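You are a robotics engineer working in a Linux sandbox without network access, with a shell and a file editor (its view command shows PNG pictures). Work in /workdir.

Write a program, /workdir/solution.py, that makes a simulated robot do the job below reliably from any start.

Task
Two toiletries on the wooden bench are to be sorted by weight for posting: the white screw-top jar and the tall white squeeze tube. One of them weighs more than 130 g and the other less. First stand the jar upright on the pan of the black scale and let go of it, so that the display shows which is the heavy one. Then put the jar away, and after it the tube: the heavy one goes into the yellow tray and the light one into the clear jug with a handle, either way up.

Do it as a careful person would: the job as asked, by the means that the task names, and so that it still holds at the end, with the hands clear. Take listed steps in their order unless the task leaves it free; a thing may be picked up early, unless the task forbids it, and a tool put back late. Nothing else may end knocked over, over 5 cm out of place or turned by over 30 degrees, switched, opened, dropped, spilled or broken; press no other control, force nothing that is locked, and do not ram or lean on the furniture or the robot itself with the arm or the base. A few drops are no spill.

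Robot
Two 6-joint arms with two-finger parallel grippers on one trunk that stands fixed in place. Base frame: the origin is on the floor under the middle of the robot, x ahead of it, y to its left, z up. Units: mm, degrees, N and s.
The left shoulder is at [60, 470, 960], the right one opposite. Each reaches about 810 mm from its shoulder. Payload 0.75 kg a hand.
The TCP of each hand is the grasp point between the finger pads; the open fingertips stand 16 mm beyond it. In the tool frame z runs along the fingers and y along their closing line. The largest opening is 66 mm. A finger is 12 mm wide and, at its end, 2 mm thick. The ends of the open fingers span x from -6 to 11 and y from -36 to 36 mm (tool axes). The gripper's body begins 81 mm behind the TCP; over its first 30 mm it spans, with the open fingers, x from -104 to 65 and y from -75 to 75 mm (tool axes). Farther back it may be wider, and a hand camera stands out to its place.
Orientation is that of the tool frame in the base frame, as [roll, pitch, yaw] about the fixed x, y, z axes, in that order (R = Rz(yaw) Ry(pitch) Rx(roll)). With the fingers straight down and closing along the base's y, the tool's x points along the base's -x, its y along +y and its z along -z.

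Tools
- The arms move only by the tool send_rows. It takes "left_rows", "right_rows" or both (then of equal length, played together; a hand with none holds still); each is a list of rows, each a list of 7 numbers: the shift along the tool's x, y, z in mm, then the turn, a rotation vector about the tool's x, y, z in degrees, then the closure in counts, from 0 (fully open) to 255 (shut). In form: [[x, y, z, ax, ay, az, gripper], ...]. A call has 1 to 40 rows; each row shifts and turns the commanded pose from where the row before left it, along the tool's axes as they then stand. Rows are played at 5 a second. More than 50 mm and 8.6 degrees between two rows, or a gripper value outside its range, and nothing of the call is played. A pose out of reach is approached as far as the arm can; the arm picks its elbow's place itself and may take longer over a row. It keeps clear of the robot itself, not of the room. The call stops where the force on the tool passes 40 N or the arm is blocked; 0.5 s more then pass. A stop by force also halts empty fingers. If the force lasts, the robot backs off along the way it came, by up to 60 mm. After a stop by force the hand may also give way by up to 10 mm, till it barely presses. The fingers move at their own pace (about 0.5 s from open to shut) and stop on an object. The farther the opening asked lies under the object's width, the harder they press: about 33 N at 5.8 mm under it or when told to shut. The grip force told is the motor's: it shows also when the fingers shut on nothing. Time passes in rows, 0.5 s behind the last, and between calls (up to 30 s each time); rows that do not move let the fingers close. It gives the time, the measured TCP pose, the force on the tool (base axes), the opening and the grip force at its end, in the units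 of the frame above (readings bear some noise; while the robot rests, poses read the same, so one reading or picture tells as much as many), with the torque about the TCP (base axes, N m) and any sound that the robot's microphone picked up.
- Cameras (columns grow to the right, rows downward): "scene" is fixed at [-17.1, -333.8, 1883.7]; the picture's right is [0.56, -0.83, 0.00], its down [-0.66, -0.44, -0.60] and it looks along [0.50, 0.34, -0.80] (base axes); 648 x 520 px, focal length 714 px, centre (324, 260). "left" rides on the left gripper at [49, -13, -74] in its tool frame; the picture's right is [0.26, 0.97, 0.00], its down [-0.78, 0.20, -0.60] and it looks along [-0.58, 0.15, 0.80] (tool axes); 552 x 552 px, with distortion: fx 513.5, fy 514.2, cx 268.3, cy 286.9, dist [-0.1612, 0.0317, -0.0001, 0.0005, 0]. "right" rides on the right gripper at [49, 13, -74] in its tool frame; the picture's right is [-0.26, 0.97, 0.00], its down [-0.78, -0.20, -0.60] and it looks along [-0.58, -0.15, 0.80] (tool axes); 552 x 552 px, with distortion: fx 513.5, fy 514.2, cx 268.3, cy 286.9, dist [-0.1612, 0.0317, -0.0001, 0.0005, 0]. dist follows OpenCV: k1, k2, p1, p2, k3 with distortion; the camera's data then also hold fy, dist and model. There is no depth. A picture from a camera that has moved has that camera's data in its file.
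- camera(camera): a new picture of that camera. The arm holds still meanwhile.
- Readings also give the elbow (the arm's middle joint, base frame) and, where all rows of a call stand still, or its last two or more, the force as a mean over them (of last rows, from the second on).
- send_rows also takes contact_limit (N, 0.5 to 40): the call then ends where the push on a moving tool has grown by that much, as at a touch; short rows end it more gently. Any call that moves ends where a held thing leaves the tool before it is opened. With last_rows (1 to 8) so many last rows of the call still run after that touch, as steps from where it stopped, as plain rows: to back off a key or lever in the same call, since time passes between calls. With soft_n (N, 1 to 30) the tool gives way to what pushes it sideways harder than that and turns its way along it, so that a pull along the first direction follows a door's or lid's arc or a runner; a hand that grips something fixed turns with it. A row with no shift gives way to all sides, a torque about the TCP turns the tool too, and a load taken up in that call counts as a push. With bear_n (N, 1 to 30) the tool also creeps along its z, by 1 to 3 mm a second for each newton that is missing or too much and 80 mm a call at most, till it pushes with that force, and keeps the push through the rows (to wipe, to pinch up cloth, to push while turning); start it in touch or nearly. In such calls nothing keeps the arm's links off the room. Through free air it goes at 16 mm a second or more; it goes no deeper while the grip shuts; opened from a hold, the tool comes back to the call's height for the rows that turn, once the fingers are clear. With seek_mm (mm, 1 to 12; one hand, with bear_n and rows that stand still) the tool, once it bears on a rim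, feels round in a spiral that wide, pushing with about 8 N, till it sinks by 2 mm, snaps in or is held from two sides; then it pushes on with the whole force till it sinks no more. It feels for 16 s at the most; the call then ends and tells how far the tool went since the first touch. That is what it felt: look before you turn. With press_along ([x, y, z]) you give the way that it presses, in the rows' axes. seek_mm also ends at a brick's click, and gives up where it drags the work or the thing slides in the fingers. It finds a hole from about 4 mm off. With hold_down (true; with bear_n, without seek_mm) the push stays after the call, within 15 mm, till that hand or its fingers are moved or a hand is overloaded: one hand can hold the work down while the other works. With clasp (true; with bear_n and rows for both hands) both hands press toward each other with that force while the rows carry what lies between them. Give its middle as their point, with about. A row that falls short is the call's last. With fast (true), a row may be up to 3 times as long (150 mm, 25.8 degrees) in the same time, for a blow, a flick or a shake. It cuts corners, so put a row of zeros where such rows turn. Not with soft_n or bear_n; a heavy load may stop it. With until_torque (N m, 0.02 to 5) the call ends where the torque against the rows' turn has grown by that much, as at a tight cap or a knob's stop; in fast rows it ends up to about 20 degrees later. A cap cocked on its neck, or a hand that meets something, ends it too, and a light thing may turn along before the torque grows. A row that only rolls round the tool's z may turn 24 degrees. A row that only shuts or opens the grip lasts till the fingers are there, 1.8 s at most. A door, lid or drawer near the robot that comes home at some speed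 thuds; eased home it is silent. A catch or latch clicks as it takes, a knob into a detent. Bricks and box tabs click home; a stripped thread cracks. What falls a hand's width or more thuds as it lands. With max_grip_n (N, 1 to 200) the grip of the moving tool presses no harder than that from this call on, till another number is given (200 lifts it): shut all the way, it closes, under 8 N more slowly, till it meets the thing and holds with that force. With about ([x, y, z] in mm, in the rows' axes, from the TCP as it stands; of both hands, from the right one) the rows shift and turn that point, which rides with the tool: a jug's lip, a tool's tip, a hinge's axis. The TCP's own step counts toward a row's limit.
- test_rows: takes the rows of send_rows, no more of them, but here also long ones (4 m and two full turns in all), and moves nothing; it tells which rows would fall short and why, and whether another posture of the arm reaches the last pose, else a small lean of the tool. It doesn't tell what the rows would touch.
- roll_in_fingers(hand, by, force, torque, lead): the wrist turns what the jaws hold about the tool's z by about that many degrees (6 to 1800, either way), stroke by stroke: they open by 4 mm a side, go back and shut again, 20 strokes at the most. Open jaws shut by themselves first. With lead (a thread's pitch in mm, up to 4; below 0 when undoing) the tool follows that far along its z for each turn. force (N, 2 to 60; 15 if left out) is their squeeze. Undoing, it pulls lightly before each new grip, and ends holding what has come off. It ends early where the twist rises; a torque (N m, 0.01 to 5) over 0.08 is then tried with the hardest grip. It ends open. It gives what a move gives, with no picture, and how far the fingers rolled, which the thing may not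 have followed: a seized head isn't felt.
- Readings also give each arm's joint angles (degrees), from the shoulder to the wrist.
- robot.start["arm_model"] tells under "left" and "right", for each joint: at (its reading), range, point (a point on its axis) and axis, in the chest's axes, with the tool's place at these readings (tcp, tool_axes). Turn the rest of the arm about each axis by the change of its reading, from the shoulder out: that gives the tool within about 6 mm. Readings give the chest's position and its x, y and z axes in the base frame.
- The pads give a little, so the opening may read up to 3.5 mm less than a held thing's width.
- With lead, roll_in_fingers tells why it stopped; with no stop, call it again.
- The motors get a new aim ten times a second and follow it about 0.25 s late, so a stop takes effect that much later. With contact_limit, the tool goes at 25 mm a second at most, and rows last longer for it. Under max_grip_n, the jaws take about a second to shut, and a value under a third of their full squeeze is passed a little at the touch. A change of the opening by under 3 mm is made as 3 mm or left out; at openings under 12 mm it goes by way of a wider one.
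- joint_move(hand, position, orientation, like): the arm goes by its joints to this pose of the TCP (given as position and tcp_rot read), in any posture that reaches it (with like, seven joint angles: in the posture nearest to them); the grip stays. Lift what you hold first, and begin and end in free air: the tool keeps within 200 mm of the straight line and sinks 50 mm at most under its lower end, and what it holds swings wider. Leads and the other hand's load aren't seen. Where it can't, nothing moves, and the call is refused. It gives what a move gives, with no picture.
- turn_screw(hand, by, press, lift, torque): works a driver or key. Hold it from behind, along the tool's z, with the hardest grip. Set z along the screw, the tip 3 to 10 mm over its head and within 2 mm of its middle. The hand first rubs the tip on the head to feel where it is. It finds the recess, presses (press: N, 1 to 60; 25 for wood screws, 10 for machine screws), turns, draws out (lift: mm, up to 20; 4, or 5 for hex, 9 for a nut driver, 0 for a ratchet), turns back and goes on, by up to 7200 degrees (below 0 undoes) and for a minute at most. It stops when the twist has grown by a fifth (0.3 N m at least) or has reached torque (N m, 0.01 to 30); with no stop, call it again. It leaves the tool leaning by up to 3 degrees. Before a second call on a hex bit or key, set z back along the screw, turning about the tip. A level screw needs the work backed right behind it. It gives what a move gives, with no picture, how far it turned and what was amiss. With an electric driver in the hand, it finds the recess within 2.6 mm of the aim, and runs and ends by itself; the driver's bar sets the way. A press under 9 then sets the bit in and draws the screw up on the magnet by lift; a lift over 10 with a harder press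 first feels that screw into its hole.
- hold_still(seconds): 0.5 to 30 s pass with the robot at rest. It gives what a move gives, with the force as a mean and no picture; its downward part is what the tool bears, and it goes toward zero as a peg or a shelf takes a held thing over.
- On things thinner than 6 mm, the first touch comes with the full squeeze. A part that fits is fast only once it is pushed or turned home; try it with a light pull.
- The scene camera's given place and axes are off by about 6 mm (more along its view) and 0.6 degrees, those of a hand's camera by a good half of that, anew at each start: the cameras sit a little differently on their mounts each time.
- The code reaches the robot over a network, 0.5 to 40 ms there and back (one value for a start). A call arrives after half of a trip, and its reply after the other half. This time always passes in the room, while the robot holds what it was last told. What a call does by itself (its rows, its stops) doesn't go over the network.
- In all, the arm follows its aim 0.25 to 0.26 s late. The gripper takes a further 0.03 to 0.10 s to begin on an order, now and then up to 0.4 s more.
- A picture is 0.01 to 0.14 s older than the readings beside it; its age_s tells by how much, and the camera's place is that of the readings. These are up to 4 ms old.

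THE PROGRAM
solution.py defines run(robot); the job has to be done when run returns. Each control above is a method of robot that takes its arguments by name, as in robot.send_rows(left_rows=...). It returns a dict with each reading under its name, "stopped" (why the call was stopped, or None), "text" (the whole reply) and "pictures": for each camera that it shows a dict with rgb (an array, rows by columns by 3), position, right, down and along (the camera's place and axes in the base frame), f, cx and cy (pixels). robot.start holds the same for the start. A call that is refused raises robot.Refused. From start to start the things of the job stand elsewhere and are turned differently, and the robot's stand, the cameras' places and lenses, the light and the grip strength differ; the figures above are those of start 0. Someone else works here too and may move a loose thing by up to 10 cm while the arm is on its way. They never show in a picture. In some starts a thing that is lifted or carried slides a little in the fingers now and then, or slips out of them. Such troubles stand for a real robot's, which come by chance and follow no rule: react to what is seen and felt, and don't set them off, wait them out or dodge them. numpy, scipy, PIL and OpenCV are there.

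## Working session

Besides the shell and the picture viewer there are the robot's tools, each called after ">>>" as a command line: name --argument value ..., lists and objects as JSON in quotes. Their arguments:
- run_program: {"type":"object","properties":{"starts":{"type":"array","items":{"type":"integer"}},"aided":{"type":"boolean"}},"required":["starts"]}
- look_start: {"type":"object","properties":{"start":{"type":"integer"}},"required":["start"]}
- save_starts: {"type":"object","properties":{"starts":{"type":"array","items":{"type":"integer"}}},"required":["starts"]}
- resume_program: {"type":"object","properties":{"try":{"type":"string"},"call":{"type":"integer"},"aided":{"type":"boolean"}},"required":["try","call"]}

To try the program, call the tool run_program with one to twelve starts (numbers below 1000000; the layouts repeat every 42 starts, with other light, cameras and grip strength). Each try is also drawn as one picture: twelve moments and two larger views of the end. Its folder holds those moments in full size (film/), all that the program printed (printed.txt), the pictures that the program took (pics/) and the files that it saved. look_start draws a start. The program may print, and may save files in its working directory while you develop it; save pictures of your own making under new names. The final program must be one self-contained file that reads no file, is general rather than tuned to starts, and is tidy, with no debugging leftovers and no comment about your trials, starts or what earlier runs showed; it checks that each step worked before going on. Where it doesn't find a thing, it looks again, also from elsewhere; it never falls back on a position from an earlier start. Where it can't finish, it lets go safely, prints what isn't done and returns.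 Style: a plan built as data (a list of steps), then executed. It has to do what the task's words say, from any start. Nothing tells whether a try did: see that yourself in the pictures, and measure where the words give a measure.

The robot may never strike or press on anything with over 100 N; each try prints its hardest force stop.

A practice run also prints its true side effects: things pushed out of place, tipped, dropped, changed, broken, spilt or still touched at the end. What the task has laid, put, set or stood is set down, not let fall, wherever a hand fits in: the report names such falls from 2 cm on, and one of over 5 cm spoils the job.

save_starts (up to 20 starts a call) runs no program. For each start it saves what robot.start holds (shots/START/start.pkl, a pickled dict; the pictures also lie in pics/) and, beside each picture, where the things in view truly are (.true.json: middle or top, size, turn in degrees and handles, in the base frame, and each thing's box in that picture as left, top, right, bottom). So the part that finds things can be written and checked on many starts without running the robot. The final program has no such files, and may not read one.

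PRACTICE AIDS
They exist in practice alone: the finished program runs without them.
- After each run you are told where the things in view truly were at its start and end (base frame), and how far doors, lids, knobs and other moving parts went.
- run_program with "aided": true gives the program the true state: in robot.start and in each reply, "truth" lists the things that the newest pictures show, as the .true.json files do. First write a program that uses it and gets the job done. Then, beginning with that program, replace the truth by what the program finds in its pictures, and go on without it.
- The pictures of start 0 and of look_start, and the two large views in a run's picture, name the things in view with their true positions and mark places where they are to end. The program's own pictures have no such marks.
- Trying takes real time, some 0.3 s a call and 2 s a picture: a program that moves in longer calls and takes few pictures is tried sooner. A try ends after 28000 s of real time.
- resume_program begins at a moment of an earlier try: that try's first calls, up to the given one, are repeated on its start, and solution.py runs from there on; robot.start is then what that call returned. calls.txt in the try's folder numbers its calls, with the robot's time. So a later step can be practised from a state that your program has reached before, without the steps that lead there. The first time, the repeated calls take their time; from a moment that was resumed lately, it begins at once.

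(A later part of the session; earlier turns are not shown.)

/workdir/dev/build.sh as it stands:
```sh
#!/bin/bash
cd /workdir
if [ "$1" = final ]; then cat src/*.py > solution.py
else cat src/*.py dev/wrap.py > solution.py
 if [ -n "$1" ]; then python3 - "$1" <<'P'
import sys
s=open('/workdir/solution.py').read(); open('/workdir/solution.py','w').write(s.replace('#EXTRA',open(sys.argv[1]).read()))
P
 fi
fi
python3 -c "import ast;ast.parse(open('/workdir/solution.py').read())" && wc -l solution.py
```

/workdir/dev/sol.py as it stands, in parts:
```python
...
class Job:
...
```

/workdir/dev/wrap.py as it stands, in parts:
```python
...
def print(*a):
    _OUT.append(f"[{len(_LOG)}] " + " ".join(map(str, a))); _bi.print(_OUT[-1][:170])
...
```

```bash
cd /workdir; cat dev/x3.py; dev/build.sh
```

```text
# forced light-jar branch
_weigh = Job.weigh
def _light(self, name, other):
    _weigh(self, name, other)
    self.destinations = {"tube": "tray", "jar": "jug"}
Job.weigh = _light
1933 solution.py
```

>>> run_program --starts '[119,112]'

```text
start 119: the program ran to its end; ended at 162 s after 122 calls; force stops 0; side effects: none; picture: runs/027_start119/film.png
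truly, at the start (base frame, mm): vitamin jar middle [410.0, -50.0, 951.0], turned 90.0 degrees; dosing scale pan top [598.0, 20.0, 918.0], turned -90.0 degrees; pocket finds tray inside top [520.0, -180.0, 904.0], turned -180.0 degrees; hand cream tube middle [400.0, 90.0, 990.0], turned 90.0 degrees; measuring jug middle [520.0, 198.0, 963.0], turned 90.0 degrees; door key middle [340.0, 460.0, 901.0], turned 130.0 degrees; coin middle [340.0, 520.0, 901.0], turned 90.0 degrees; coat button middle [340.0, 590.0, 902.0], turned 90.0 degrees; sorting bench right drawer middle [499.0, 437.0, 781.0], slid to 0.0 (shut 0.0, open 336.0); pocket finds tray middle [520.0, -180.0, 920.0], turned -180.0 degrees; ultraviolet steriliser start button middle [662.0, 390.0, 918.0], slid to -0.0 (shut 0.0, open 3.0); toothbrush middle [564.0, 732.0, 906.0], turned -158.0 degrees
truly, at the end (base frame, mm): vitamin jar middle [544.0, -182.0, 955.0], turned 57.0 degrees; dosing scale pan top [598.0, 20.0, 918.0], turned -90.0 degrees; pocket finds tray inside top [520.0, -180.0, 904.0], turned -180.0 degrees; hand cream tube middle [522.0, 221.0, 994.0], turned 150.0 degrees; measuring jug middle [520.0, 198.0, 963.0], turned 90.0 degrees
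truly, parts that move: sorting bench right drawer slides from 0 (shut) to 336 (open) mm: 0 at the start, 0 to 0 on the way, 0 at the end; ultraviolet steriliser start button slides from 0 (shut) to 3 (open) mm: -0 at the start, -0 to -0 on the way, -0 at the end; dosing scale tare button slides from 0 (shut) to 2 (open) mm: -0 at the start, -0 to -0 on the way, -0 at the end; sorting bench far right drawer slides from 0 (shut) to 336 (open) mm: 0 at the start, 0 to 0 on the way, 0 at the end; travel soap case lid turns from 0 (shut) to 120 (open) degrees: -0 at the start, -0 to -0 on the way, -0 at the end; mending chest elastic drawer slides from 0 (shut) to 125 (open) mm: 0 at the start, 0 to 0 on the way, 0 at the end; mending chest ribbon drawer slides from 0 (shut) to 125 (open) mm: 0 at the start, 0 to 0 on the way, 0 at the end; mending chest pegs drawer slides from 0 (shut) to 125 (open) mm: 0 at the start, 0 to 0 on the way, 0 at the end
[45] The scale shows 161 g for the jar.
[122] Done: the jar is in the tray, the tube is in the jug

start 112: the program ran to its end; ended at 168 s after 126 calls; force stops 0; side effects: none; picture: runs/027_start112/film.png
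truly, at the start (base frame, mm): vitamin jar middle [460.0, -100.0, 951.0], turned 90.0 degrees; dosing scale pan top [648.0, -30.0, 918.0], turned -90.0 degrees; pocket finds tray inside top [570.0, -230.0, 904.0], turned -180.0 degrees; hand cream tube middle [450.0, 40.0, 990.0], turned 90.0 degrees; measuring jug middle [570.0, 148.0, 963.0], turned 90.0 degrees; coin middle [390.0, 470.0, 901.0], turned 90.0 degrees; door key middle [390.0, 410.0, 901.0], turned 130.0 degrees; coat button middle [390.0, 540.0, 902.0], turned 90.0 degrees; vitamin jar lid middle [460.0, -100.0, 998.0], turned 90.0 degrees; dosing scale tare button middle [544.0, -85.0, 919.0], slid to -0.0 (shut 0.0, open 2.0); pocket finds tray middle [570.0, -230.0, 920.0], turned -180.0 degrees
truly, at the end (base frame, mm): vitamin jar middle [591.0, -229.0, 955.0], turned 75.0 degrees; dosing scale pan top [648.0, -30.0, 918.0], turned -90.0 degrees; pocket finds tray inside top [570.0, -230.0, 904.0], turned -180.0 degrees; hand cream tube middle [570.0, 173.0, 994.0], turned 150.0 degrees; measuring jug middle [570.0, 150.0, 963.0], turned 91.0 degrees
truly, parts that move: dosing scale tare button slides from 0 (shut) to 2 (open) mm: -0 at the start, -0 to -0 on the way, -0 at the end; sorting bench far right drawer slides from 0 (shut) to 336 (open) mm: 0 at the start, 0 to 0 on the way, 0 at the end; travel soap case lid turns from 0 (shut) to 120 (open) degrees: -0 at the start, -0 to -0 on the way, -0 at the end; mending chest ribbon drawer slides from 0 (shut) to 125 (open) mm: 0 at the start, 0 to 0 on the way, 0 at the end; ultraviolet steriliser start button slides from 0 (shut) to 3 (open) mm: -0 at the start, -0 to -0 on the way, -0 at the end; mending chest elastic drawer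 slides from 0 (shut) to 125 (open) mm: 0 at the start, 0 to 0 on the way, 0 at the end; sorting bench right drawer slides from 0 (shut) to 336 (open) mm: 0 at the start, 0 to 0 on the way, 0 at the end; hand vacuum power button slides from 0 (shut) to 2 (open) mm: -0 at the start, -0 to -0 on the way, -0 at the end
[47] The scale shows 161 g for the jar.
[126] Done: the jar is in the tray, the tube is in the jug
```

```bash
cd /workdir && ls src dev && cat dev/build.sh && wc -l src/* && cat src/70_job.py
```

```text
dev:
aided0.py
build.sh
c1.py
c2.py
cal.pkl
cams.pkl
d1.py
d2.py
d3.py
d4.py
disp.pkl
display_old.py
ds.pkl
ds.py
dt.pkl
dt.py
ev.py
f1.py
f1s.py
f2.py
f3.py
f3s.py
f4.py
font.txt
fr.py
fr2.py
g1.py
g2.py
g3.py
g4.py
g5.py
ih.py
ih2.py
ih3.py
ih4.py
ih5.py
ih6.py
j1.py
j2.py
j3.py
kin.py
l1.py
l2.py
lib.py
m1.png
m2.png
m2.py
med_left.npy
med_right.npy
mont.py
mp.py
mv.py
o1.py
o2.py
o3.py
p1.py
p10.py
p2.py
p3.py
p4.py
p5.py
p6.py
p7.py
p8.py
p9.py
rl.py
rp.py
sol.py
src_008
src_bak_1
src_bak_2
src_bak_3
t1.py
t2.py
t3.py
t4.py
t5.py
t6.py
t7.py
t8.py
t9.py
tab.py
v0.py
w1.py
w2.py
w3.py
wrap.py
x1.py
x2.py
x3.py
x4.py
x5.py

src:
10_head.py
20_shapes.py
30_view.py
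40_bench.py
45_display.py
50_arm.py
60_plan.py
70_job.py
#!/bin/bash
cd /workdir
if [ "$1" = final ]; then cat src/*.py > solution.py
else cat src/*.py dev/wrap.py > solution.py
 if [ -n "$1" ]; then python3 - "$1" <<'P'
import sys
s=open('/workdir/solution.py').read(); open('/workdir/solution.py','w').write(s.replace('#EXTRA',open(sys.argv[1]).read()))
P
 fi
fi
python3 -c "import ast;ast.parse(open('/workdir/solution.py').read())" && wc -l solution.py
  108 src/10_head.py
  151 src/20_shapes.py
  222 src/30_view.py
  276 src/40_bench.py
  110 src/45_display.py
  232 src/50_arm.py
  262 src/60_plan.py
  538 src/70_job.py
 1899 total
# ---------------------------------------------------------------- seeing from the hand

HAND_REACHES = (20, 14, 10, 7, 5, 3, 2, 2)


def register(bench, arm, view, scene, target):
    """Set the hand's pose right from the known things in its picture.

    The target's own place is refined along with it.
    What the hand holds counts as the scene camera sees it.
    """
    frames, now = dict(bench.frames), arm.hand
    spreads = np.r_[1.2 * arm.doubt(), 6, 6, 10]

    def hand(x):
        return nudged(now, x[:3], x[3:6])

    def placed(name, x):
        if name == arm.cargo:
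            return hand(x) @ arm.in_hand
        return nudged(frames[name], (x[6], x[7], 0), (0, 0, x[8])) if name == target else frames[name]

    def from_hand(name):
        return Term(view, KINDS[name].shape, lambda x: inverse(hand(x) @ arm.mount) @ placed(name, x),
                    bench.unhidden(view, name, frames[name]))

    def from_scene(name, free):
        return Term(scene, KINDS[name].shape, lambda x: inverse(scene.camera) @ placed(name, x), free, 0.4)

    def settle(start):
        view.camera = hand(start) @ arm.mount
        terms = [from_hand(name) for name in frames] + scene_terms
        x = fit(terms, spreads, HAND_REACHES, start)
        return sum(term.evidence(x) for term in terms) - 0.01 * np.sum((x / spreads) ** 2), x

    scene_terms = []
    if target in frames:
        scene_terms.append(from_scene(target, bench.unhidden(scene, target, frames[target])))
    if arm.cargo:
        beside_arm = scene.valid.copy()
        arm.hide_in(scene, beside_arm, 1, with_cargo=False)
        scene_terms.append(from_scene(arm.cargo, beside_arm))
    cameras = rough_cameras(view, frames, now @ arm.mount, spreads[:3].max(), 2.5 * spreads[3:6].max())
    starts = [np.r_[difference(now, camera @ inverse(arm.mount)), 0, 0, 0] for camera in cameras]
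    evidence, x = max(map(settle, [np.zeros(9), *starts]), key=lambda result: result[0])
    if evidence < 0.15:
        view.camera = now @ arm.mount
        return
    view.camera = hand(x) @ arm.mount
    arm.learn(hand(x))
    if target in frames and bench.judge(view, target, placed(target, x)).support > 0.35:
        bench.frames[target] = placed(target, x)


def pinched_width(name, in_hand):
    """How thick the thing is between the finger pads."""
    x, y, z = apply(in_hand, KINDS[name].shape.skin).T
    pinched = y[(np.abs(x - 4) < 8) & (np.abs(z + 6) < 22)]
    return np.ptp(pinched) if len(pinched) else 0


def slid(arm, x):
    """The held thing's pose in the hand after a shift (down, across, between the pads) and a turn."""
    down = -arm.hand[2, :3] * (1, 0, 1)
    down /= np.linalg.norm(down)
    shift = x[0] * down + x[1] * np.cross((0, 1, 0), down) + (0, x[2], 0)
    return pose(shift, x[3:]) @ arm.in_hand


def feel_in_hand(arm):
    """The pose in the hand of a thing held by its flat sides: it hangs, and its taper tells the slide."""
    poses = [slid(arm, (slide, 0, 0, 0, 0, 0)) for slide in range(0, 57, 2)]
    misfits = np.abs([pinched_width(arm.cargo, held) - arm.pad_give - arm.opening for held in poses])
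    fitting = np.flatnonzero(misfits < misfits.min() + 0.7)
    return poses[0 if fitting[0] == 0 else fitting[len(fitting) // 2]]


def see_in_hand(arm, picture):
    """The held thing's pose in the hand, allowing for its sliding and swinging in the fingers."""
    shape, to_camera = KINDS[arm.cargo].close_up or KINDS[arm.cargo].shape, inverse(arm.mount)
    # So close by, the picture is out of focus.
    view = View(picture, shrink=2)
    view.camera = arm.mount
    view.cover(view.free, fingers(round(arm.opening)), np.eye(4), 3)
    edges = view.soft_edges(3)

    def rough_score(x):
        _, pixels, normals = view.outline(shape, to_camera @ slid(arm, x))
        return (sample(edges, pixels) * doubled(normals)).sum()

    def settle(start):
        term = Term(view, shape, lambda x: to_camera @ slid(arm, start + x), view.free)
        x = fit([term], (3, 3, 1, 1.5, 5, 1.5), (10, 7, 5, 3, 2, 2))
        # The pads give a little, but the fingers cannot be far inside the thing.
        overlap = max(pinched_width(arm.cargo, slid(arm, start + x)) - arm.opening - 4, 0)
        doubt = 0.005 * np.sum(((start + x) / (14, 6, 1, 1.5, 3, 1.5)) ** 2) + min(0.04 * overlap, 0.1)
        return term.evidence(x) - doubt, start + x

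    guesses = np.array([(down, across, 0, 0, swing, 0) for down, across, swing
                        in product(range(-3, 46, 3), range(-10, 11, 5), range(-16, 17, 8))])
    scores = np.array([rough_score(x) for x in guesses])
    starts = [np.zeros(6), *guesses[peaks(guesses * (1, 0.6, 0, 0, 0.3, 0), scores, 5, 5)]]
    evidence, x = max(map(settle, starts), key=lambda result: result[0])
    return slid(arm, x) if evidence > 0.08 else arm.in_hand


def rough_cameras(view, frames, camera, span_mm, span_deg):
    """A few poses near the camera's at which the things' outlines meet edges best."""
    to_camera, points, tips = inverse(camera), [], []
    for name, frame in frames.items():
        own, pixels, normals = view.outline(KINDS[name].shape, to_camera @ frame, 7)
        depths = apply(to_camera @ frame, own)[:, 2:]
        near = (np.abs(pixels - view.centre) < 380).all(1) & (depths[:, 0] > 20)
        for store, places in ((points, pixels), (tips, pixels + normals)):
            store.append((np.c_[(places - view.centre) / view.focal, np.ones(len(own))] * depths)[near])
    points, tips = np.vstack(points), np.vstack(tips)
    if len(points) < 10:
        return []
    edges = view.soft_edges(4)
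    angles = np.arange(-span_deg, span_deg + 0.1, 0.8)
    turns = np.array(list(product(angles, angles, np.linspace(-span_deg, span_deg, 5) / 2)))
    matrices = Rotation.from_rotvec(turns, degrees=True).as_matrix().astype(np.float32)
    shifts = rosette(1.1 * span_mm)
    scores = []
    for shift in shifts @ camera[:3, :3]:
        pixels, ends = (view.project((p - shift).astype(np.float32) @ matrices) for p in (points, tips))
        scores.append((sample(edges, pixels) * doubled(ends - pixels)).sum((1, 2)))
    scores = np.array(scores)
    return [pose(shifts[scores[:, k].argmax()]) @ camera @ pose(turn=turns[k])
            for k in peaks(turns * (1, 1, 0.4), scores.max(0), 1.5, 3)]


# ---------------------------------------------------------------- the job

class Job:
    def __init__(self, robot):
        self.robot = robot
        self.arms = [Arm(robot, "left"), Arm(robot, "right")]
        self.bench = Bench()
        self.scene = self.first_scene = None
        self.destinations = {}
        self.thing = self.holder = self.grasp = self.taken_from = None
        self.detours = self.seats = 0
        self.grams_by_seat = {}

    @property
    def carrier(self):
        return next((arm for arm in self.arms if arm.cargo), None)

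    # Looking

    def picture(self, camera):
        return self.robot.camera(camera=camera)["pictures"][camera]

    def look_at_scene(self):
        """A new scene picture; returns how each thing that is not in a hand was found."""
        self.scene = View(self.picture("scene"))
        if self.first_scene:
            self.scene.camera = self.first_scene.camera
            self.scene.compare_with(self.first_scene)
        for arm in self.arms:
            arm.hide_in(self.scene, self.scene.free, 5)
        held = self.carrier and self.carrier.cargo
        return {name: self.bench.update(self.scene, name) for name in KINDS if name != held}

    def look_from_hand(self, arm, target=None):
        """A picture from the hand, which sets its pose and the target's place right."""
        picture = self.picture(arm.side)
        view = View(picture)
        arm.reading = view.camera @ inverse(arm.given_mount)
        view.camera = arm.hand @ arm.mount
        view.cover(view.free, fingers(round(arm.opening)), arm.hand, 8)
        if arm.cargo:
            is_flat = self.grasp.hold.width < 20
            arm.in_hand = feel_in_hand(arm) if is_flat else see_in_hand(arm, picture)
            view.cover(view.free, KINDS[arm.cargo].shape, arm.hand @ arm.in_hand, 8)
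        register(self.bench, arm, view, self.scene, target)
        return view

    def search_with_hands(self, name):
        """Look over the bench from several places, beginning where the thing was last."""
        places = [np.array([x, y, BENCH_Z]) for x, y in product((500, 650), (0, -250, 250))]
        if name in self.bench.frames:
            places.insert(0, self.bench.middle(name))
            del self.bench.frames[name]
        for place in places:
            for arm in sorted(self.arms, key=lambda arm: np.linalg.norm(arm.shoulder - place)):
                vantage = next(vantages(self.bench, arm, name, place, 420), None)
                if vantage is not None:
                    self.travel(arm, vantage)
                    view = self.look_from_hand(arm)
                    self.park(arm)
                    if self.bench.update(view, name) == "moved":
                        if not self.bench.belies(self.scene, name):
                            return
                        del self.bench.frames[name]
        raise Setback(f"the {name} is nowhere to be seen")

    def survey(self):
        """Find every thing, with the arms out of the way."""
        for arm in self.arms:
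            self.park(arm)
        states = self.look_at_scene()
        if not self.first_scene and len(self.bench.frames) > 1:
            self.bench.calibrate(self.scene)
            self.first_scene, self.bench.first_frames = self.scene, dict(self.bench.frames)
        for name, state in states.items():
            if state == "lost":
                self.search_with_hands(name)

    # Moving

    def travel(self, arm, goal):
        if arm.cargo:
            cargo = apply(arm.in_hand, KINDS[arm.cargo].shape.skin[::5])
            arm.follow(Space(self.bench).route(arm, goal, 18, cargo))
        else:
            arm.follow(Space(self.bench).route(arm, goal, 32))

    def park(self, arm):
        goal = arm.hand_at(arm.park_joints)
        if distance(arm.hand, goal) > 40:
            self.travel(arm, goal)

    def withdraw(self, arm, run_up=0):
        """Take the open fingers away from what they are around."""
        if run_up:
            arm.go_straight(arm.lifted(arm.hand, run_up), 10)
        for back, rise in ((APPROACH, 15), (60, 25), (30, 40), (0, 60)):
            goal = arm.lifted(arm.hand @ pose((0, 0, -back)), rise)
            if np.isfinite(arm.strain(goal)):
                arm.go_straight(goal, 14)
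                break
        if arm.closure:
            arm.set_opening(FULL_OPENING)

    # Picking and placing

    def landings(self, name, frame):
        """Where to take the thing and at what cost: its holder, or else a spot from which that is easier."""
        first = reaches(self.bench.middle(self.holder)).argmin() + self.detours
        helpers = self.arms[::-1] if first % 2 else self.arms
        goals = [landing(self.bench, self.holder)] if name == self.thing else []
        goals.append(stopover(self.bench, name, helpers[0]))
        if is_lying(frame):
            goals += [layover(self.bench, name, arm) for arm in helpers]
        return product((120,) if self.detours else (45, 120), goals)

    def plan_grasp(self, name):
        for bound, goal in self.landings(name, self.bench.frames[name]):
            self.grasp = choose_grasp(self.bench, self.arms, name, goal, bound)
            if self.grasp:
                return self.grasp.arm
        raise NoGrasp(f"no hand can get at the {name}")

    def aim(self, arm, name, is_close):
        """The grasp's pose after a fresh look. From close by, only the hand's pose is set right."""
        view = self.look_from_hand(arm, None if is_close else name)
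        # The end of a fallen thing may be too near the lens to be made out.
        is_blurred = is_close and is_lying(self.bench.frames[name])
        if not is_blurred and not self.bench.shows(view, name):
            raise Setback(f"the {name} is not in front of the hand")
        return self.bench.frames[name] @ self.grasp.on_thing

    def inspect(self, arm, name):
        """Look at the thing from the hand; only that tells a fallen thing's ends apart."""
        vantage = next(vantages(self.bench, arm, name, self.bench.middle(name), 320), None)
        if vantage is not None:
            self.travel(arm, vantage)
            self.look_at_scene()
            view = self.look_from_hand(arm, name)
            if not self.bench.shows(view, name):
                self.bench.update(view, name)
            if is_lying(self.bench.frames[name]):
                sighting = self.bench.end_for_end(view, name, self.bench.frames[name])
                self.bench.frames[name] = self.bench.laid(name, sighting.frame)

    def choose_hand(self, name):
        """The arm that is to take the thing, once it has had its own look at it."""
        if is_lying(self.bench.frames[name]):
            arm = self.arms[reaches(self.bench.middle(name)).argmin()]
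        else:
            arm = self.plan_grasp(name)
        for _ in self.arms:
            self.inspect(arm, name)
            if self.plan_grasp(name) is arm:
                return arm
            self.park(arm)
            arm = self.grasp.arm
        raise Setback(f"it is not clear which hand can take the {name}")

    def pick(self, name):
        arm = self.choose_hand(name)
        self.travel(arm, self.grasp.hand @ pose((0, 0, -APPROACH)))
        if "moved" in self.look_at_scene().values():
            raise Setback("something on the bench was moved")
        arm.go_straight(self.aim(arm, name, False) @ pose((0, 0, -48)), 12, tolerance=3)
        goal = self.aim(arm, name, True)
        for _ in range(3):
            arm.go_straight(goal, 9, tolerance=2.5)
            goal = self.aim(arm, name, True)
            if miss(arm.hand, goal) < 4:
                break
        self.grip_and_lift(arm, name)

    def grip_and_lift(self, arm, name):
        """Lift the thing a little; if it stays behind or takes another along, begin again."""
        middle, start = KINDS[name].shape.middle, self.bench.middle(name)
        self.grip(arm, name)
        gripped = apply(arm.in_hand, middle)
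        arm.go_straight(arm.lifted(arm.hand, 30), 9)
        is_still = self.watch_cargo(arm)
        if not is_still or np.linalg.norm(apply(arm.in_hand, middle) - gripped) > 15:
            self.put_back(arm)
            raise Setback(f"the {name} slid in the fingers" if is_still else "something else moved too")
        for holder in ("tray", "jug"):
            if self.bench.over(holder, start[:2]):
                arm.go_straight(raised(arm.hand, KINDS[holder].height), 9)

    def grip(self, arm, name):
        self.taken_from = arm.hand, self.bench.middle(name)
        in_hand = inverse(arm.hand) @ self.bench.frames[name]
        arm.set_opening(0)
        # The fingers centre the thing between them and square it to their faces.
        pinch = apply(in_hand, (0, 0, inverse(in_hand)[2, 3]))
        square = np.degrees(np.cross((0, 1, 0), in_hand[:3, 2]) * in_hand[1, 2])
        in_hand = pose(pinch * (1, 0, 1), square) @ pose(-pinch) @ in_hand
        width, widest = pinched_width(name, in_hand), np.ptp(apply(in_hand, KINDS[name].shape.skin)[:, 1])
        if not max(0.4 * width, 2) < arm.opening < min(width + 12, widest):
            raise Setback(f"the fingers closed to {arm.opening} mm on the {name}")
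        arm.cargo, arm.in_hand, arm.pad_give = name, in_hand, width - arm.opening
        del self.bench.frames[name]

    def watch_cargo(self, arm):
        """See how the thing sits in the hand and where that is; tell whether the bench is as it was."""
        if arm.opening < 2:
            raise Setback(f"the {arm.cargo} has slipped out")
        is_still = "moved" not in self.look_at_scene().values()
        self.look_from_hand(arm)
        return is_still

    def plan_placing(self, arm):
        """The hand's pose for setting its cargo down, and the upright way down to it."""
        in_hand = arm.in_hand @ self.grasp.hold.end
        for bound, goal in self.landings(arm.cargo, arm.hand @ arm.in_hand):
            if self.grasp.hold not in goal.holds[arm.cargo]:
                continue
            hand, _ = choose_placing(Space(self.bench), arm, in_hand, self.grasp.hold.width, goal, bound + 15)
            if hand is not None:
                return hand, goal.run_in
        name = arm.cargo
        self.put_back(arm)
        raise Setback(f"there is no place in reach for the {name}")

    def release(self, arm):
        openings = np.minimum(arm.opening + np.array([26, 18, 10]), FULL_OPENING)
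        roomy = [o for o in openings if Space(self.bench).room(arm, arm.hand, o)[0] > 4]
        arm.set_opening(max(roomy, default=openings[-1]))
        self.bench.settle(arm.cargo, arm.hand @ arm.in_hand)
        arm.cargo = None
        self.seats += 1
        self.withdraw(arm, 0 if roomy else 30)

    def put_back(self, arm):
        """Let go of the held thing where it was taken from."""
        hand, middle = self.taken_from
        goal = nudged(hand, middle - apply(hand @ arm.in_hand, KINDS[arm.cargo].shape.middle))
        if distance(arm.hand, goal) > 35:
            self.travel(arm, raised(goal, 20))
        arm.sink_onto(goal)
        self.release(arm)

    def set_down(self, arm):
        goal, run_in = self.plan_placing(arm)
        standing = goal @ arm.in_hand
        self.travel(arm, raised(goal, run_in))
        for height in np.linspace(run_in, 18, int(run_in / 55) + 1):
            arm.go_straight(raised(standing @ inverse(arm.in_hand), height), 9, tolerance=4)
            if not self.watch_cargo(arm):
                raise Setback("something on the bench was moved")
        goal, foot = standing @ inverse(arm.in_hand), (standing @ self.grasp.hold.end)[:3, 3]
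        if foot[2] - self.bench.ground(arm.cargo, foot[None, :2])[0] < 1:
            arm.sink_onto(goal)
        else:
            arm.go_straight(goal, 4, tolerance=3)
        self.release(arm)

    def draw_tray_from(self, name):
        """Draw the tray a little away from the thing with shut fingers, if it is still in its place."""
        tray, half = self.bench.frames["tray"], np.array([*KINDS["tray"].floor_size, 1]) / 2
        beside = apply(inverse(tray), self.bench.middle(name)) / half * (1, 1, 0)
        away = -np.trunc(beside / np.abs(beside).max())
        arm = self.arms[reaches(tray[:3, 3]).argmin()]
        inside = apply(tray, away * (half - 30) + (0, 0, 36))
        start = pose(inside, facing(arm.heading_to(inside), 25))
        end = nudged(start, tray[:3, :3] @ away * 48)
        is_free = np.isfinite(arm.strain([start, end])).all() and Space(self.bench).room(arm, start, 0)[0] > 8
        if not is_free or distance(tray, self.bench.first_frames.get("tray", tray)) > 15:
            return
        self.travel(arm, arm.lifted(start, 90))
        self.look_at_scene()
        self.look_from_hand(arm)
        arm.set_opening(0)
        for goal in (raised(start, 35), start, end, nudged(end, -tray[:3, :3] @ away * 15)):
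            arm.go_straight(goal, 5, tolerance=4)
        self.withdraw(arm, 40)
        self.survey()

    def make_room(self, name):
        """Take up the other toiletry, if that is what stands in the way."""
        other, = HOLDS.keys() - {name}
        is_near = np.linalg.norm((self.bench.middle(other) - self.bench.middle(name))[:2]) < 170
        if not is_near or any(self.bench.holds(holder, other) for holder in ("tray", "jug")):
            raise Setback(f"no hand can get at the {name}")
        for arm in self.arms:
            self.park(arm)
        self.pick(other)

    def recover(self):
        """Bring the hands into a state from which a step can begin anew."""
        for arm in self.arms:
            if arm.cargo and arm.opening < 2:
                self.release(arm)
            elif arm.cargo:
                arm.go_straight(arm.lifted(arm.hand, 30), 9)
                self.watch_cargo(arm)
            elif Space(self.bench).room(arm, arm.hand, FULL_OPENING)[0] < 15:
                arm.set_opening(min(arm.opening + 18, FULL_OPENING))
                self.withdraw(arm)
            elif arm.closure:
                arm.set_opening(FULL_OPENING)

    # The steps of the plan

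    def put(self, name, holder):
        self.thing, self.holder = name, holder
        for detours in range(5):
            self.detours = detours
            if not self.carrier:
                self.survey()
                if self.bench.holds(holder, name):
                    return
                if self.bench.lies_against("tray", name):
                    self.draw_tray_from(name)
                try:
                    self.pick(name)
                except NoGrasp:
                    self.make_room(name)
            self.set_down(self.carrier)
        raise Setback(f"the {name} does not stay where it is put")

    def weigh(self, name, other):
        """A badly seated thing may read too low, so a low reading must recur once it is stood afresh."""
        for _ in range(4):
            self.put(name, "scale")
            grams = self.grams_by_seat[self.seats] = self.read_scale()
            print(f"The scale shows {grams} g for the {name}.")
            if grams > LIMIT_G or sum(abs(grams - shown) < 3 for shown in self.grams_by_seat.values()) > 1:
                heavy, light = (name, other) if grams > LIMIT_G else (other, name)
                self.destinations = {heavy: "tray", light: "jug"}
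                return
            self.survey()
            self.pick(name)
        raise Setback("the scale's readings do not agree")

    def read_scale(self):
        display = apply(self.bench.frames["scale"], (DISPLAY_X, 0, KINDS["scale"].floor))
        for skip, arm in product((0, 3, 6), sorted(self.arms, key=lambda arm: arm.doubt().sum())):
            vantage = next(islice(vantages(self.bench, arm, "scale", display, 260), skip, None), None)
            if vantage is None:
                continue
            self.travel(arm, vantage)
            self.look_at_scene()
            view, scale = self.look_from_hand(arm, "scale"), self.bench.frames["scale"]
            grams = read_display(view, scale, self.bench.unhidden(view, "scale", scale))
            if grams:
                return grams
            self.park(arm)
        raise Setback("the display cannot be read")

    def put_away(self, name):
        self.put(name, self.destinations[name])

    def confirm(self, *names):
        for name in names:
            self.put_away(name)

    def attempt(self, step):
        for tries in range(TRIES_PER_STEP):
            try:
                if tries:
                    self.recover()
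                getattr(self, step.action)(*step.things)
                return True
            except (Setback, self.robot.Refused) as why:
                print(f"Setback at '{step.words}': {why}")
        return False

    def give_up(self):
        """Stand down what is still held, and clear the hands."""
        for _ in range(3):
            try:
                self.recover()
                if self.carrier:
                    self.put_back(self.carrier)
                for arm in self.arms:
                    self.park(arm)
                return
            except (Setback, self.robot.Refused) as why:
                print(f"Setback at letting go: {why}")


@dataclass(frozen=True)
class Step:
    words: str
    action: str
    things: tuple = ()


TRIES_PER_STEP = 8
PLAN = [
    Step("find the things on the bench", "survey"),
    Step("stand the jar on the scale", "put", ("jar", "scale")),
    Step("read the jar's weight", "weigh", ("jar", "tube")),
    Step("put the jar away", "put_away", ("jar",)),
    Step("put the tube away", "put_away", ("tube",)),
    Step("see that both are where they belong", "confirm", ("jar", "tube")),
]


def run(robot):
    job = Job(robot)
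    for index, step in enumerate(PLAN):
        if not job.attempt(step):
            job.give_up()
            print("Not done:", "; ".join(left.words for left in PLAN[index:]))
            return
    print("Done:", ", ".join(f"the {name} is in the {holder}" for name, holder in job.destinations.items()))
```

```bash
cd /workdir && cat dev/wrap.py && cat dev/x3.py && cat dev/x4.py && cat src/10_head.py src/45_display.py
```

```text
# ======== development wrapper
import pickle as _pk, time as _time, traceback as _tb, copy as _cp, builtins as _bi
_LOG = []
_OUT = []
def print(*a):
    _OUT.append(f"[{len(_LOG)}] " + " ".join(map(str, a))); _bi.print(_OUT[-1][:170])
class _Proxy:
    def __init__(s, r):
        s.r = r; s.start = r.start; s.Refused = r.Refused; s.job = None
    def _state(s):
        j = s.job
        if j is None: return None
        return dict(frames=_cp.deepcopy(j.bench.frames), arms={a.side: dict(hand=a.hand, reading=a.reading, offsets=a.offsets.copy(), slack=a.slack.copy(), trace=getattr(a,'trace',None), mount=a.mount, given=a.given_mount, cargo=a.cargo, in_hand=a.in_hand, opening=a.opening, command=a.command, forward=a.forward.copy(), lag=a.learned_lag.copy()) for a in j.arms})
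    def _call(s, name, k):
        st = s._state(); where = [f.name for f in _tb.extract_stack()[:-2]]; where = where[where.index("attempt") + 1:] if "attempt" in where else where[-3:]
        o = getattr(s.r, name)(**k)
        lite = dict(o); lite["pictures"] = {c: {a: b for a, b in p.items() if a != "rgb"} for c, p in o.get("pictures", {}).items()}
        _LOG.append(dict(name=name, args=k, reply=lite, state=st, where=where, cpu=_time.process_time()))
        return o
    def send_rows(s, **k): return s._call("send_rows", k)
    def camera(s, **k): return s._call("camera", k)
_run = run
_init = Job.__init__
def _job_init(self, robot):
    _init(self, robot); robot.job = self
Job.__init__ = _job_init
#EXTRA
def run(robot):
    p = _Proxy(robot)
    try: _run(p)
    except Exception: print("CRASH", _tb.format_exc()[-400:]); _bi.print(_tb.format_exc()[-600:])
    _pk.dump(dict(start=robot.start, log=_LOG, out=_OUT, end=p._state()), open("log.pkl", "wb"))
# forced light-jar branch
_weigh = Job.weigh
def _light(self, name, other):
    _weigh(self, name, other)
    self.destinations = {"tube": "tray", "jar": "jug"}
Job.weigh = _light
# slip test: the held thing falls out once, somewhere on a carry, and the program is not told
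_follow = Arm.follow
_drops = []
_carries = []
def _slipping(self, hands, learn=True):
    names = [f.name for f in _tb.extract_stack()]
    rng = np.random.default_rng(int(self.robot.start["pictures"]["scene"]["rgb"].astype(int).sum()))
    which = rng.choice(_WHICH); share = rng.uniform(0.15, 0.95)
    if self.cargo and not _drops and "set_down" in names and "travel" in names:
        _carries.append(1)
        if len(_carries) == which:
            _drops.append(1); k = max(1, int(share * len(hands)))
            _follow(self, hands[:k], False)
            print("DROP", self.cargo, (self.hand @ self.in_hand)[:3, 3].round())
            self.set_opening(min(66, self.opening + 16)); self.set_opening(0)
            hands = hands[k - 1:]
    return _follow(self, hands, learn)
Arm.follow = _slipping
_WHICH = [1, 2]
"""Weigh the jar on the scale, then sort the jar and the tube into the tray and the jug.

Things are found by fitting their outlines to edges in the pictures. The scene camera
sets the frame in which they are kept; each hand camera tells how far its hand truly
is from its readings. Poses are 4 x 4 matrices, lengths mm and angles degrees.
"""
from dataclasses import dataclass, field
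from functools import cached_property, lru_cache
from itertools import islice, product
from typing import Callable

import cv2
import numpy as np
from scipy.ndimage import distance_transform_edt
from scipy.spatial.transform import Rotation

LIMIT_G = 130
BENCH_Z = 900.0
BENCH_AREA = ((280, -620), (840, 620))
SHOULDERS = {"left": np.array([60.0, 470, 960]), "right": np.array([60.0, -470, 960])}


class Setback(Exception):
    """Something did not go as planned; the step may be tried again."""


class NoGrasp(Setback):
    """No hand can take the thing where it is."""


# ---------------------------------------------------------------- geometry

def rotation(vector):
    return cv2.Rodrigues(np.radians(np.asarray(vector, float)))[0]


def rotation_vector(matrix):
    return Rotation.from_matrix(matrix[:3, :3]).as_rotvec(degrees=True)


def pose(at=(0, 0, 0), turn=(0, 0, 0)):
    """Pose from a position and a rotation vector or matrix."""
    result = np.eye(4)
    result[:3, :3] = turn if np.ndim(turn) == 2 else rotation(turn)
    result[:3, 3] = at
    return result


def inverse(frame):
    return pose(-frame[:3, :3].T @ frame[:3, 3], frame[:3, :3].T)


def apply(frame, points):
    """Points moved by a pose, or by each pose of a stack."""
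    offset = frame[..., :3, 3] if frame.ndim == 2 else frame[..., None, :3, 3]
    return np.asarray(points) @ np.swapaxes(frame[..., :3, :3], -1, -2) + offset


def nudged(frame, shift=(0, 0, 0), turn=(0, 0, 0)):
    """The pose shifted, and turned about its own origin, in the outer frame's axes."""
    return pose(frame[:3, 3] + shift, rotation(turn) @ frame[:3, :3])


def turned_about(frame, point, turn):
    return pose(point, turn) @ pose(-point) @ frame


def raised(frame, height):
    return nudged(frame, (0, 0, height))


def distance(first, second):
    return float(np.linalg.norm(first[:3, 3] - second[:3, 3]))


def miss(hand, goal):
    """Distance from the goal, counting most along the line on which the fingers close."""
    return float(np.linalg.norm(apply(inverse(goal), hand[:3, 3]) * (0.6, 1, 0.6)))


def difference(first, second):
    """The shift and the turn that nudge the first pose onto the second."""
    return np.r_[second[:3, 3] - first[:3, 3], rotation_vector(second @ inverse(first))]


def between(first, second, step_mm, step_deg):
    """Evenly spaced poses after the first, up to and including the second."""
    shift, turn = np.split(difference(first, second), 2)
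    count = int(max(np.linalg.norm(shift) / step_mm, np.linalg.norm(turn) / step_deg)) + 1
    return [nudged(first, shift * k / count, turn * k / count) for k in range(1, count + 1)]


def grid(low, high, step):
    axes = [np.arange(a, b + step / 2, step) for a, b in zip(low, high)]
    return np.stack(np.meshgrid(*axes), -1).reshape(-1, len(axes))


def walk(loop, step):
    """Evenly spaced points on a closed polygon, and its direction at each."""
    legs = np.roll(loop, -1, 0) - loop
    lengths = np.linalg.norm(legs, axis=1)
    starts = np.r_[0, np.cumsum(lengths)]
    marks = np.arange(step / 2, starts[-1], step)
    leg = np.searchsorted(starts, marks, side="right") - 1
    directions = legs[leg] / lengths[leg, None]
    return loop[leg] + directions * (marks - starts[leg])[:, None], directions


# ---------------------------------------------------------------- the scale's display

LETTERING = {"012345": """
...+###++.. ....+##+... ...+####+.. ...+###++.. ......+##+. ..#######+.
..+######+. ..+####+... ..#######+. .+#######+. .....+###+. .+########.
.+###++##+. .+#####+... .+##+++###. .###+++###. ....+####+. .+##+......
.+##+..+##. .+#++##+... .+##...+##+ .##+...###. ....#####+. .+##+......
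.###...+##+ ....+##+... .......+##+ .......+##. ...+##+##+. .+##+......
.###...+##+ ....+##+... ......+###. ......+##+. ..+##++##+. .+######+..
.###...+##+ ....+##+... ......###+. ....+###+.. ..##+.+##+. .+########.
.###...+##+ ....+##+... ....+###+.. ....####+.. .+##..+##+. .+##+++###+
.###...+##+ ....+##+... ...+###+... .....++###. +##+..+##+. .......+##+
.###...+##+ ....+##+... ..+###+.... .......+##+ +###++####+ .......+###
.###...+##+ ....+##+... ..###+..... ++++...+##+ +########## .+++...+###
.+##+..###. ....+##+... .+##+...... +###+..+##+ .++++++##++ .###+..+##+
..#######+. .++#######+ +#########+ .+########. ......+##+. .+########.
..+#####+.. .+######### +#########+ ..#######+. ......+##+. ..+######+.
....++++... ..+++++++++ .+++++++++. ...+++++... .......++.. ...+++++...
""", "6789g": """
...+####+.. .+########+ ...+####+.. ...+###+... ...........
..+######+. .#########+ .+#######+. .+#######+. ...........
.+###++###. .++++++###+ .+##+.+###+ .+##+++##+. ...........
.+##+..+++. .......##+. .###...+##+ .###...+##. ...++++.+++
.###....... ......+##.. .###+..+##+ +##+...+##+ .+########+
.##+++#++.. .....+##+.. .+##+++###. +##+...+##+ .+###++###+
+########+. .....###... ..+######.. .###+..###+ +###...+##+
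+####++###+ ....+##+... ..+######+. .+########+ +##+...+##+
+###...+##+ ....###.... .+##+..+##+ ..+#######+ +##+...+##+
+###...+##+ ...+##+.... +###...+##+ ...+++.+##+ +##+...+##+
.###...+##+ ...+##+.... +##+...+##+ .......+##+ +##+...+##+
.+##+..+##+ ...###+.... .###...+##+ .+##+.+###. +###+..###+
.+########. ...###..... .+###++###+ .+#######+. .+########+
..+######+. ..+###..... ..+######+. ..+#####+.. ..+####+##+
....++++... ...+++..... ...+++++... ...++++.... ...+++.+##+
........... ........... ........... ........... .+++...+##+
........... ........... ........... ........... .+##+++###+
........... ........... ........... ........... ..#######+.
........... ........... ........... ........... ...++++++..
"""}
# Sizes on the display are in pixels, two to the mm.
DISPLAY_WINDOW, DISPLAY_BORDER, DISPLAY_SLACK = (49, 121), 5, 22


def glyph(letter):
    """Ink of one letter of the display."""
    letters = next(key for key in LETTERING if letter in key)
    rows = [row.split()[letters.index(letter)] for row in LETTERING[letters].strip().splitlines()]
    ink = np.zeros((19, 11), np.float32)
    ink[:len(rows)] = [[".+#".index(mark) / 2 for mark in row] for row in rows]
    return cv2.resize(ink, None, fx=2, fy=2)


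@lru_cache(maxsize=None)
def display_faces():
    """The display's ink for each weight from 0 to 999 g, with the dark border of its window.

    The border tells where the number begins, so that no digit can go missing unnoticed.
    """
    glyphs = {letter: glyph(letter) for letter in "0123456789g"}
    glyphs[" "] = np.zeros((38, 12), np.float32)
    height, width = DISPLAY_WINDOW
    faces = []
    for grams in range(1000):
        text = np.hstack([glyphs[letter] for letter in f"{grams} g"])
        wide, tall = (1.025, 1.0) if grams > 99 else (1.1, 1.07)
        placing = np.array([[wide, 0, (width - wide * text.shape[1]) / 2],
                            [0, tall, (height - tall * text.shape[0]) / 2]])
        window = cv2.warpAffine(text, placing, (width, height))
        faces.append(np.pad(window, DISPLAY_BORDER, constant_values=1))
    return faces


def standardised(images):
    """The images as unit vectors, less their slow changes of brightness."""
    rows = np.array([(image - cv2.blur(image, (31, 31))).ravel() for image in images])
    rows -= rows.mean(1, keepdims=True)
    return rows / (np.linalg.norm(rows, axis=1, keepdims=True) + 1e-6)


def read_display(view, scale, free):
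    """The grams shown, or None unless it is clear on which side of the limit they are."""
    height, width = display_faces()[0].shape
    down, right = np.mgrid[:height + 2 * DISPLAY_SLACK, :width + 2 * DISPLAY_SLACK] / 2
    face = np.dstack([DISPLAY_X + down.mean() - down, right.mean() - right,
                      np.full(down.shape, KINDS["scale"].floor)])
    pixels = view.project(apply(inverse(view.camera) @ scale, face))
    dark = -sample(view.rgb.mean(2), pixels)
    blur_x, blur_y = (0.8 / np.linalg.norm(np.diff(pixels, axis=axis), axis=2).mean() for axis in (1, 0))
    faces = [cv2.GaussianBlur(ink, (0, 0), blur_x, sigmaY=blur_y) for ink in display_faces()]
    known = standardised(faces)
    corners = list(product(range(0, 2 * DISPLAY_SLACK + 1, 2), repeat=2))
    matches = known @ standardised(dark[y:y + height, x:x + width] for x, y in corners).T
    rough, corner = np.unravel_index(matches.argmax(), matches.shape)
    try:
        warp = cv2.findTransformECC(faces[rough], dark, np.float32(np.c_[np.eye(2), corners[corner]]))[1]
    except cv2.error:
        return None
    aligned, unhidden = (cv2.warpAffine(image, warp, (width, height), borderMode=cv2.BORDER_REPLICATE,
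                                        flags=cv2.INTER_LINEAR | cv2.WARP_INVERSE_MAP)
                         for image in (dark, sample(free, pixels)))
    matches = known @ standardised([aligned])[0]
    grams = int(matches.argmax())
    rivals = (np.arange(len(known)) > LIMIT_G) != (grams > LIMIT_G)
    # 1 if the picture differs from a rival just as the best match does, 0 if it is halfway.
    lead = (matches[grams] - matches[rivals]) / (1 - known[rivals] @ known[grams])
    is_whole = unhidden.mean() > 0.97 and np.abs(np.diag(warp) - 1).max() < 0.1
    is_clear = is_whole and matches[grams] > 0.87 and lead.min() > 0.55
    return grams if is_clear else None
```

```bash
cd /workdir && cat > dev/x6.py <<'E'
# faked low readings: once only (MODE 0) or always (MODE 1)
_read_scale = Job.read_scale
_reads = []
def _low(self):
    grams = _read_scale(self)
    _reads.append(grams)
    print("TRUE READING", grams)
    if _MODE == 1: return 100
    return 119 if len(_reads) == 1 else grams
Job.read_scale = _low
_MODE = 0
E
dev/build.sh /workdir/dev/x6.py
```

```text
1944 solution.py
```

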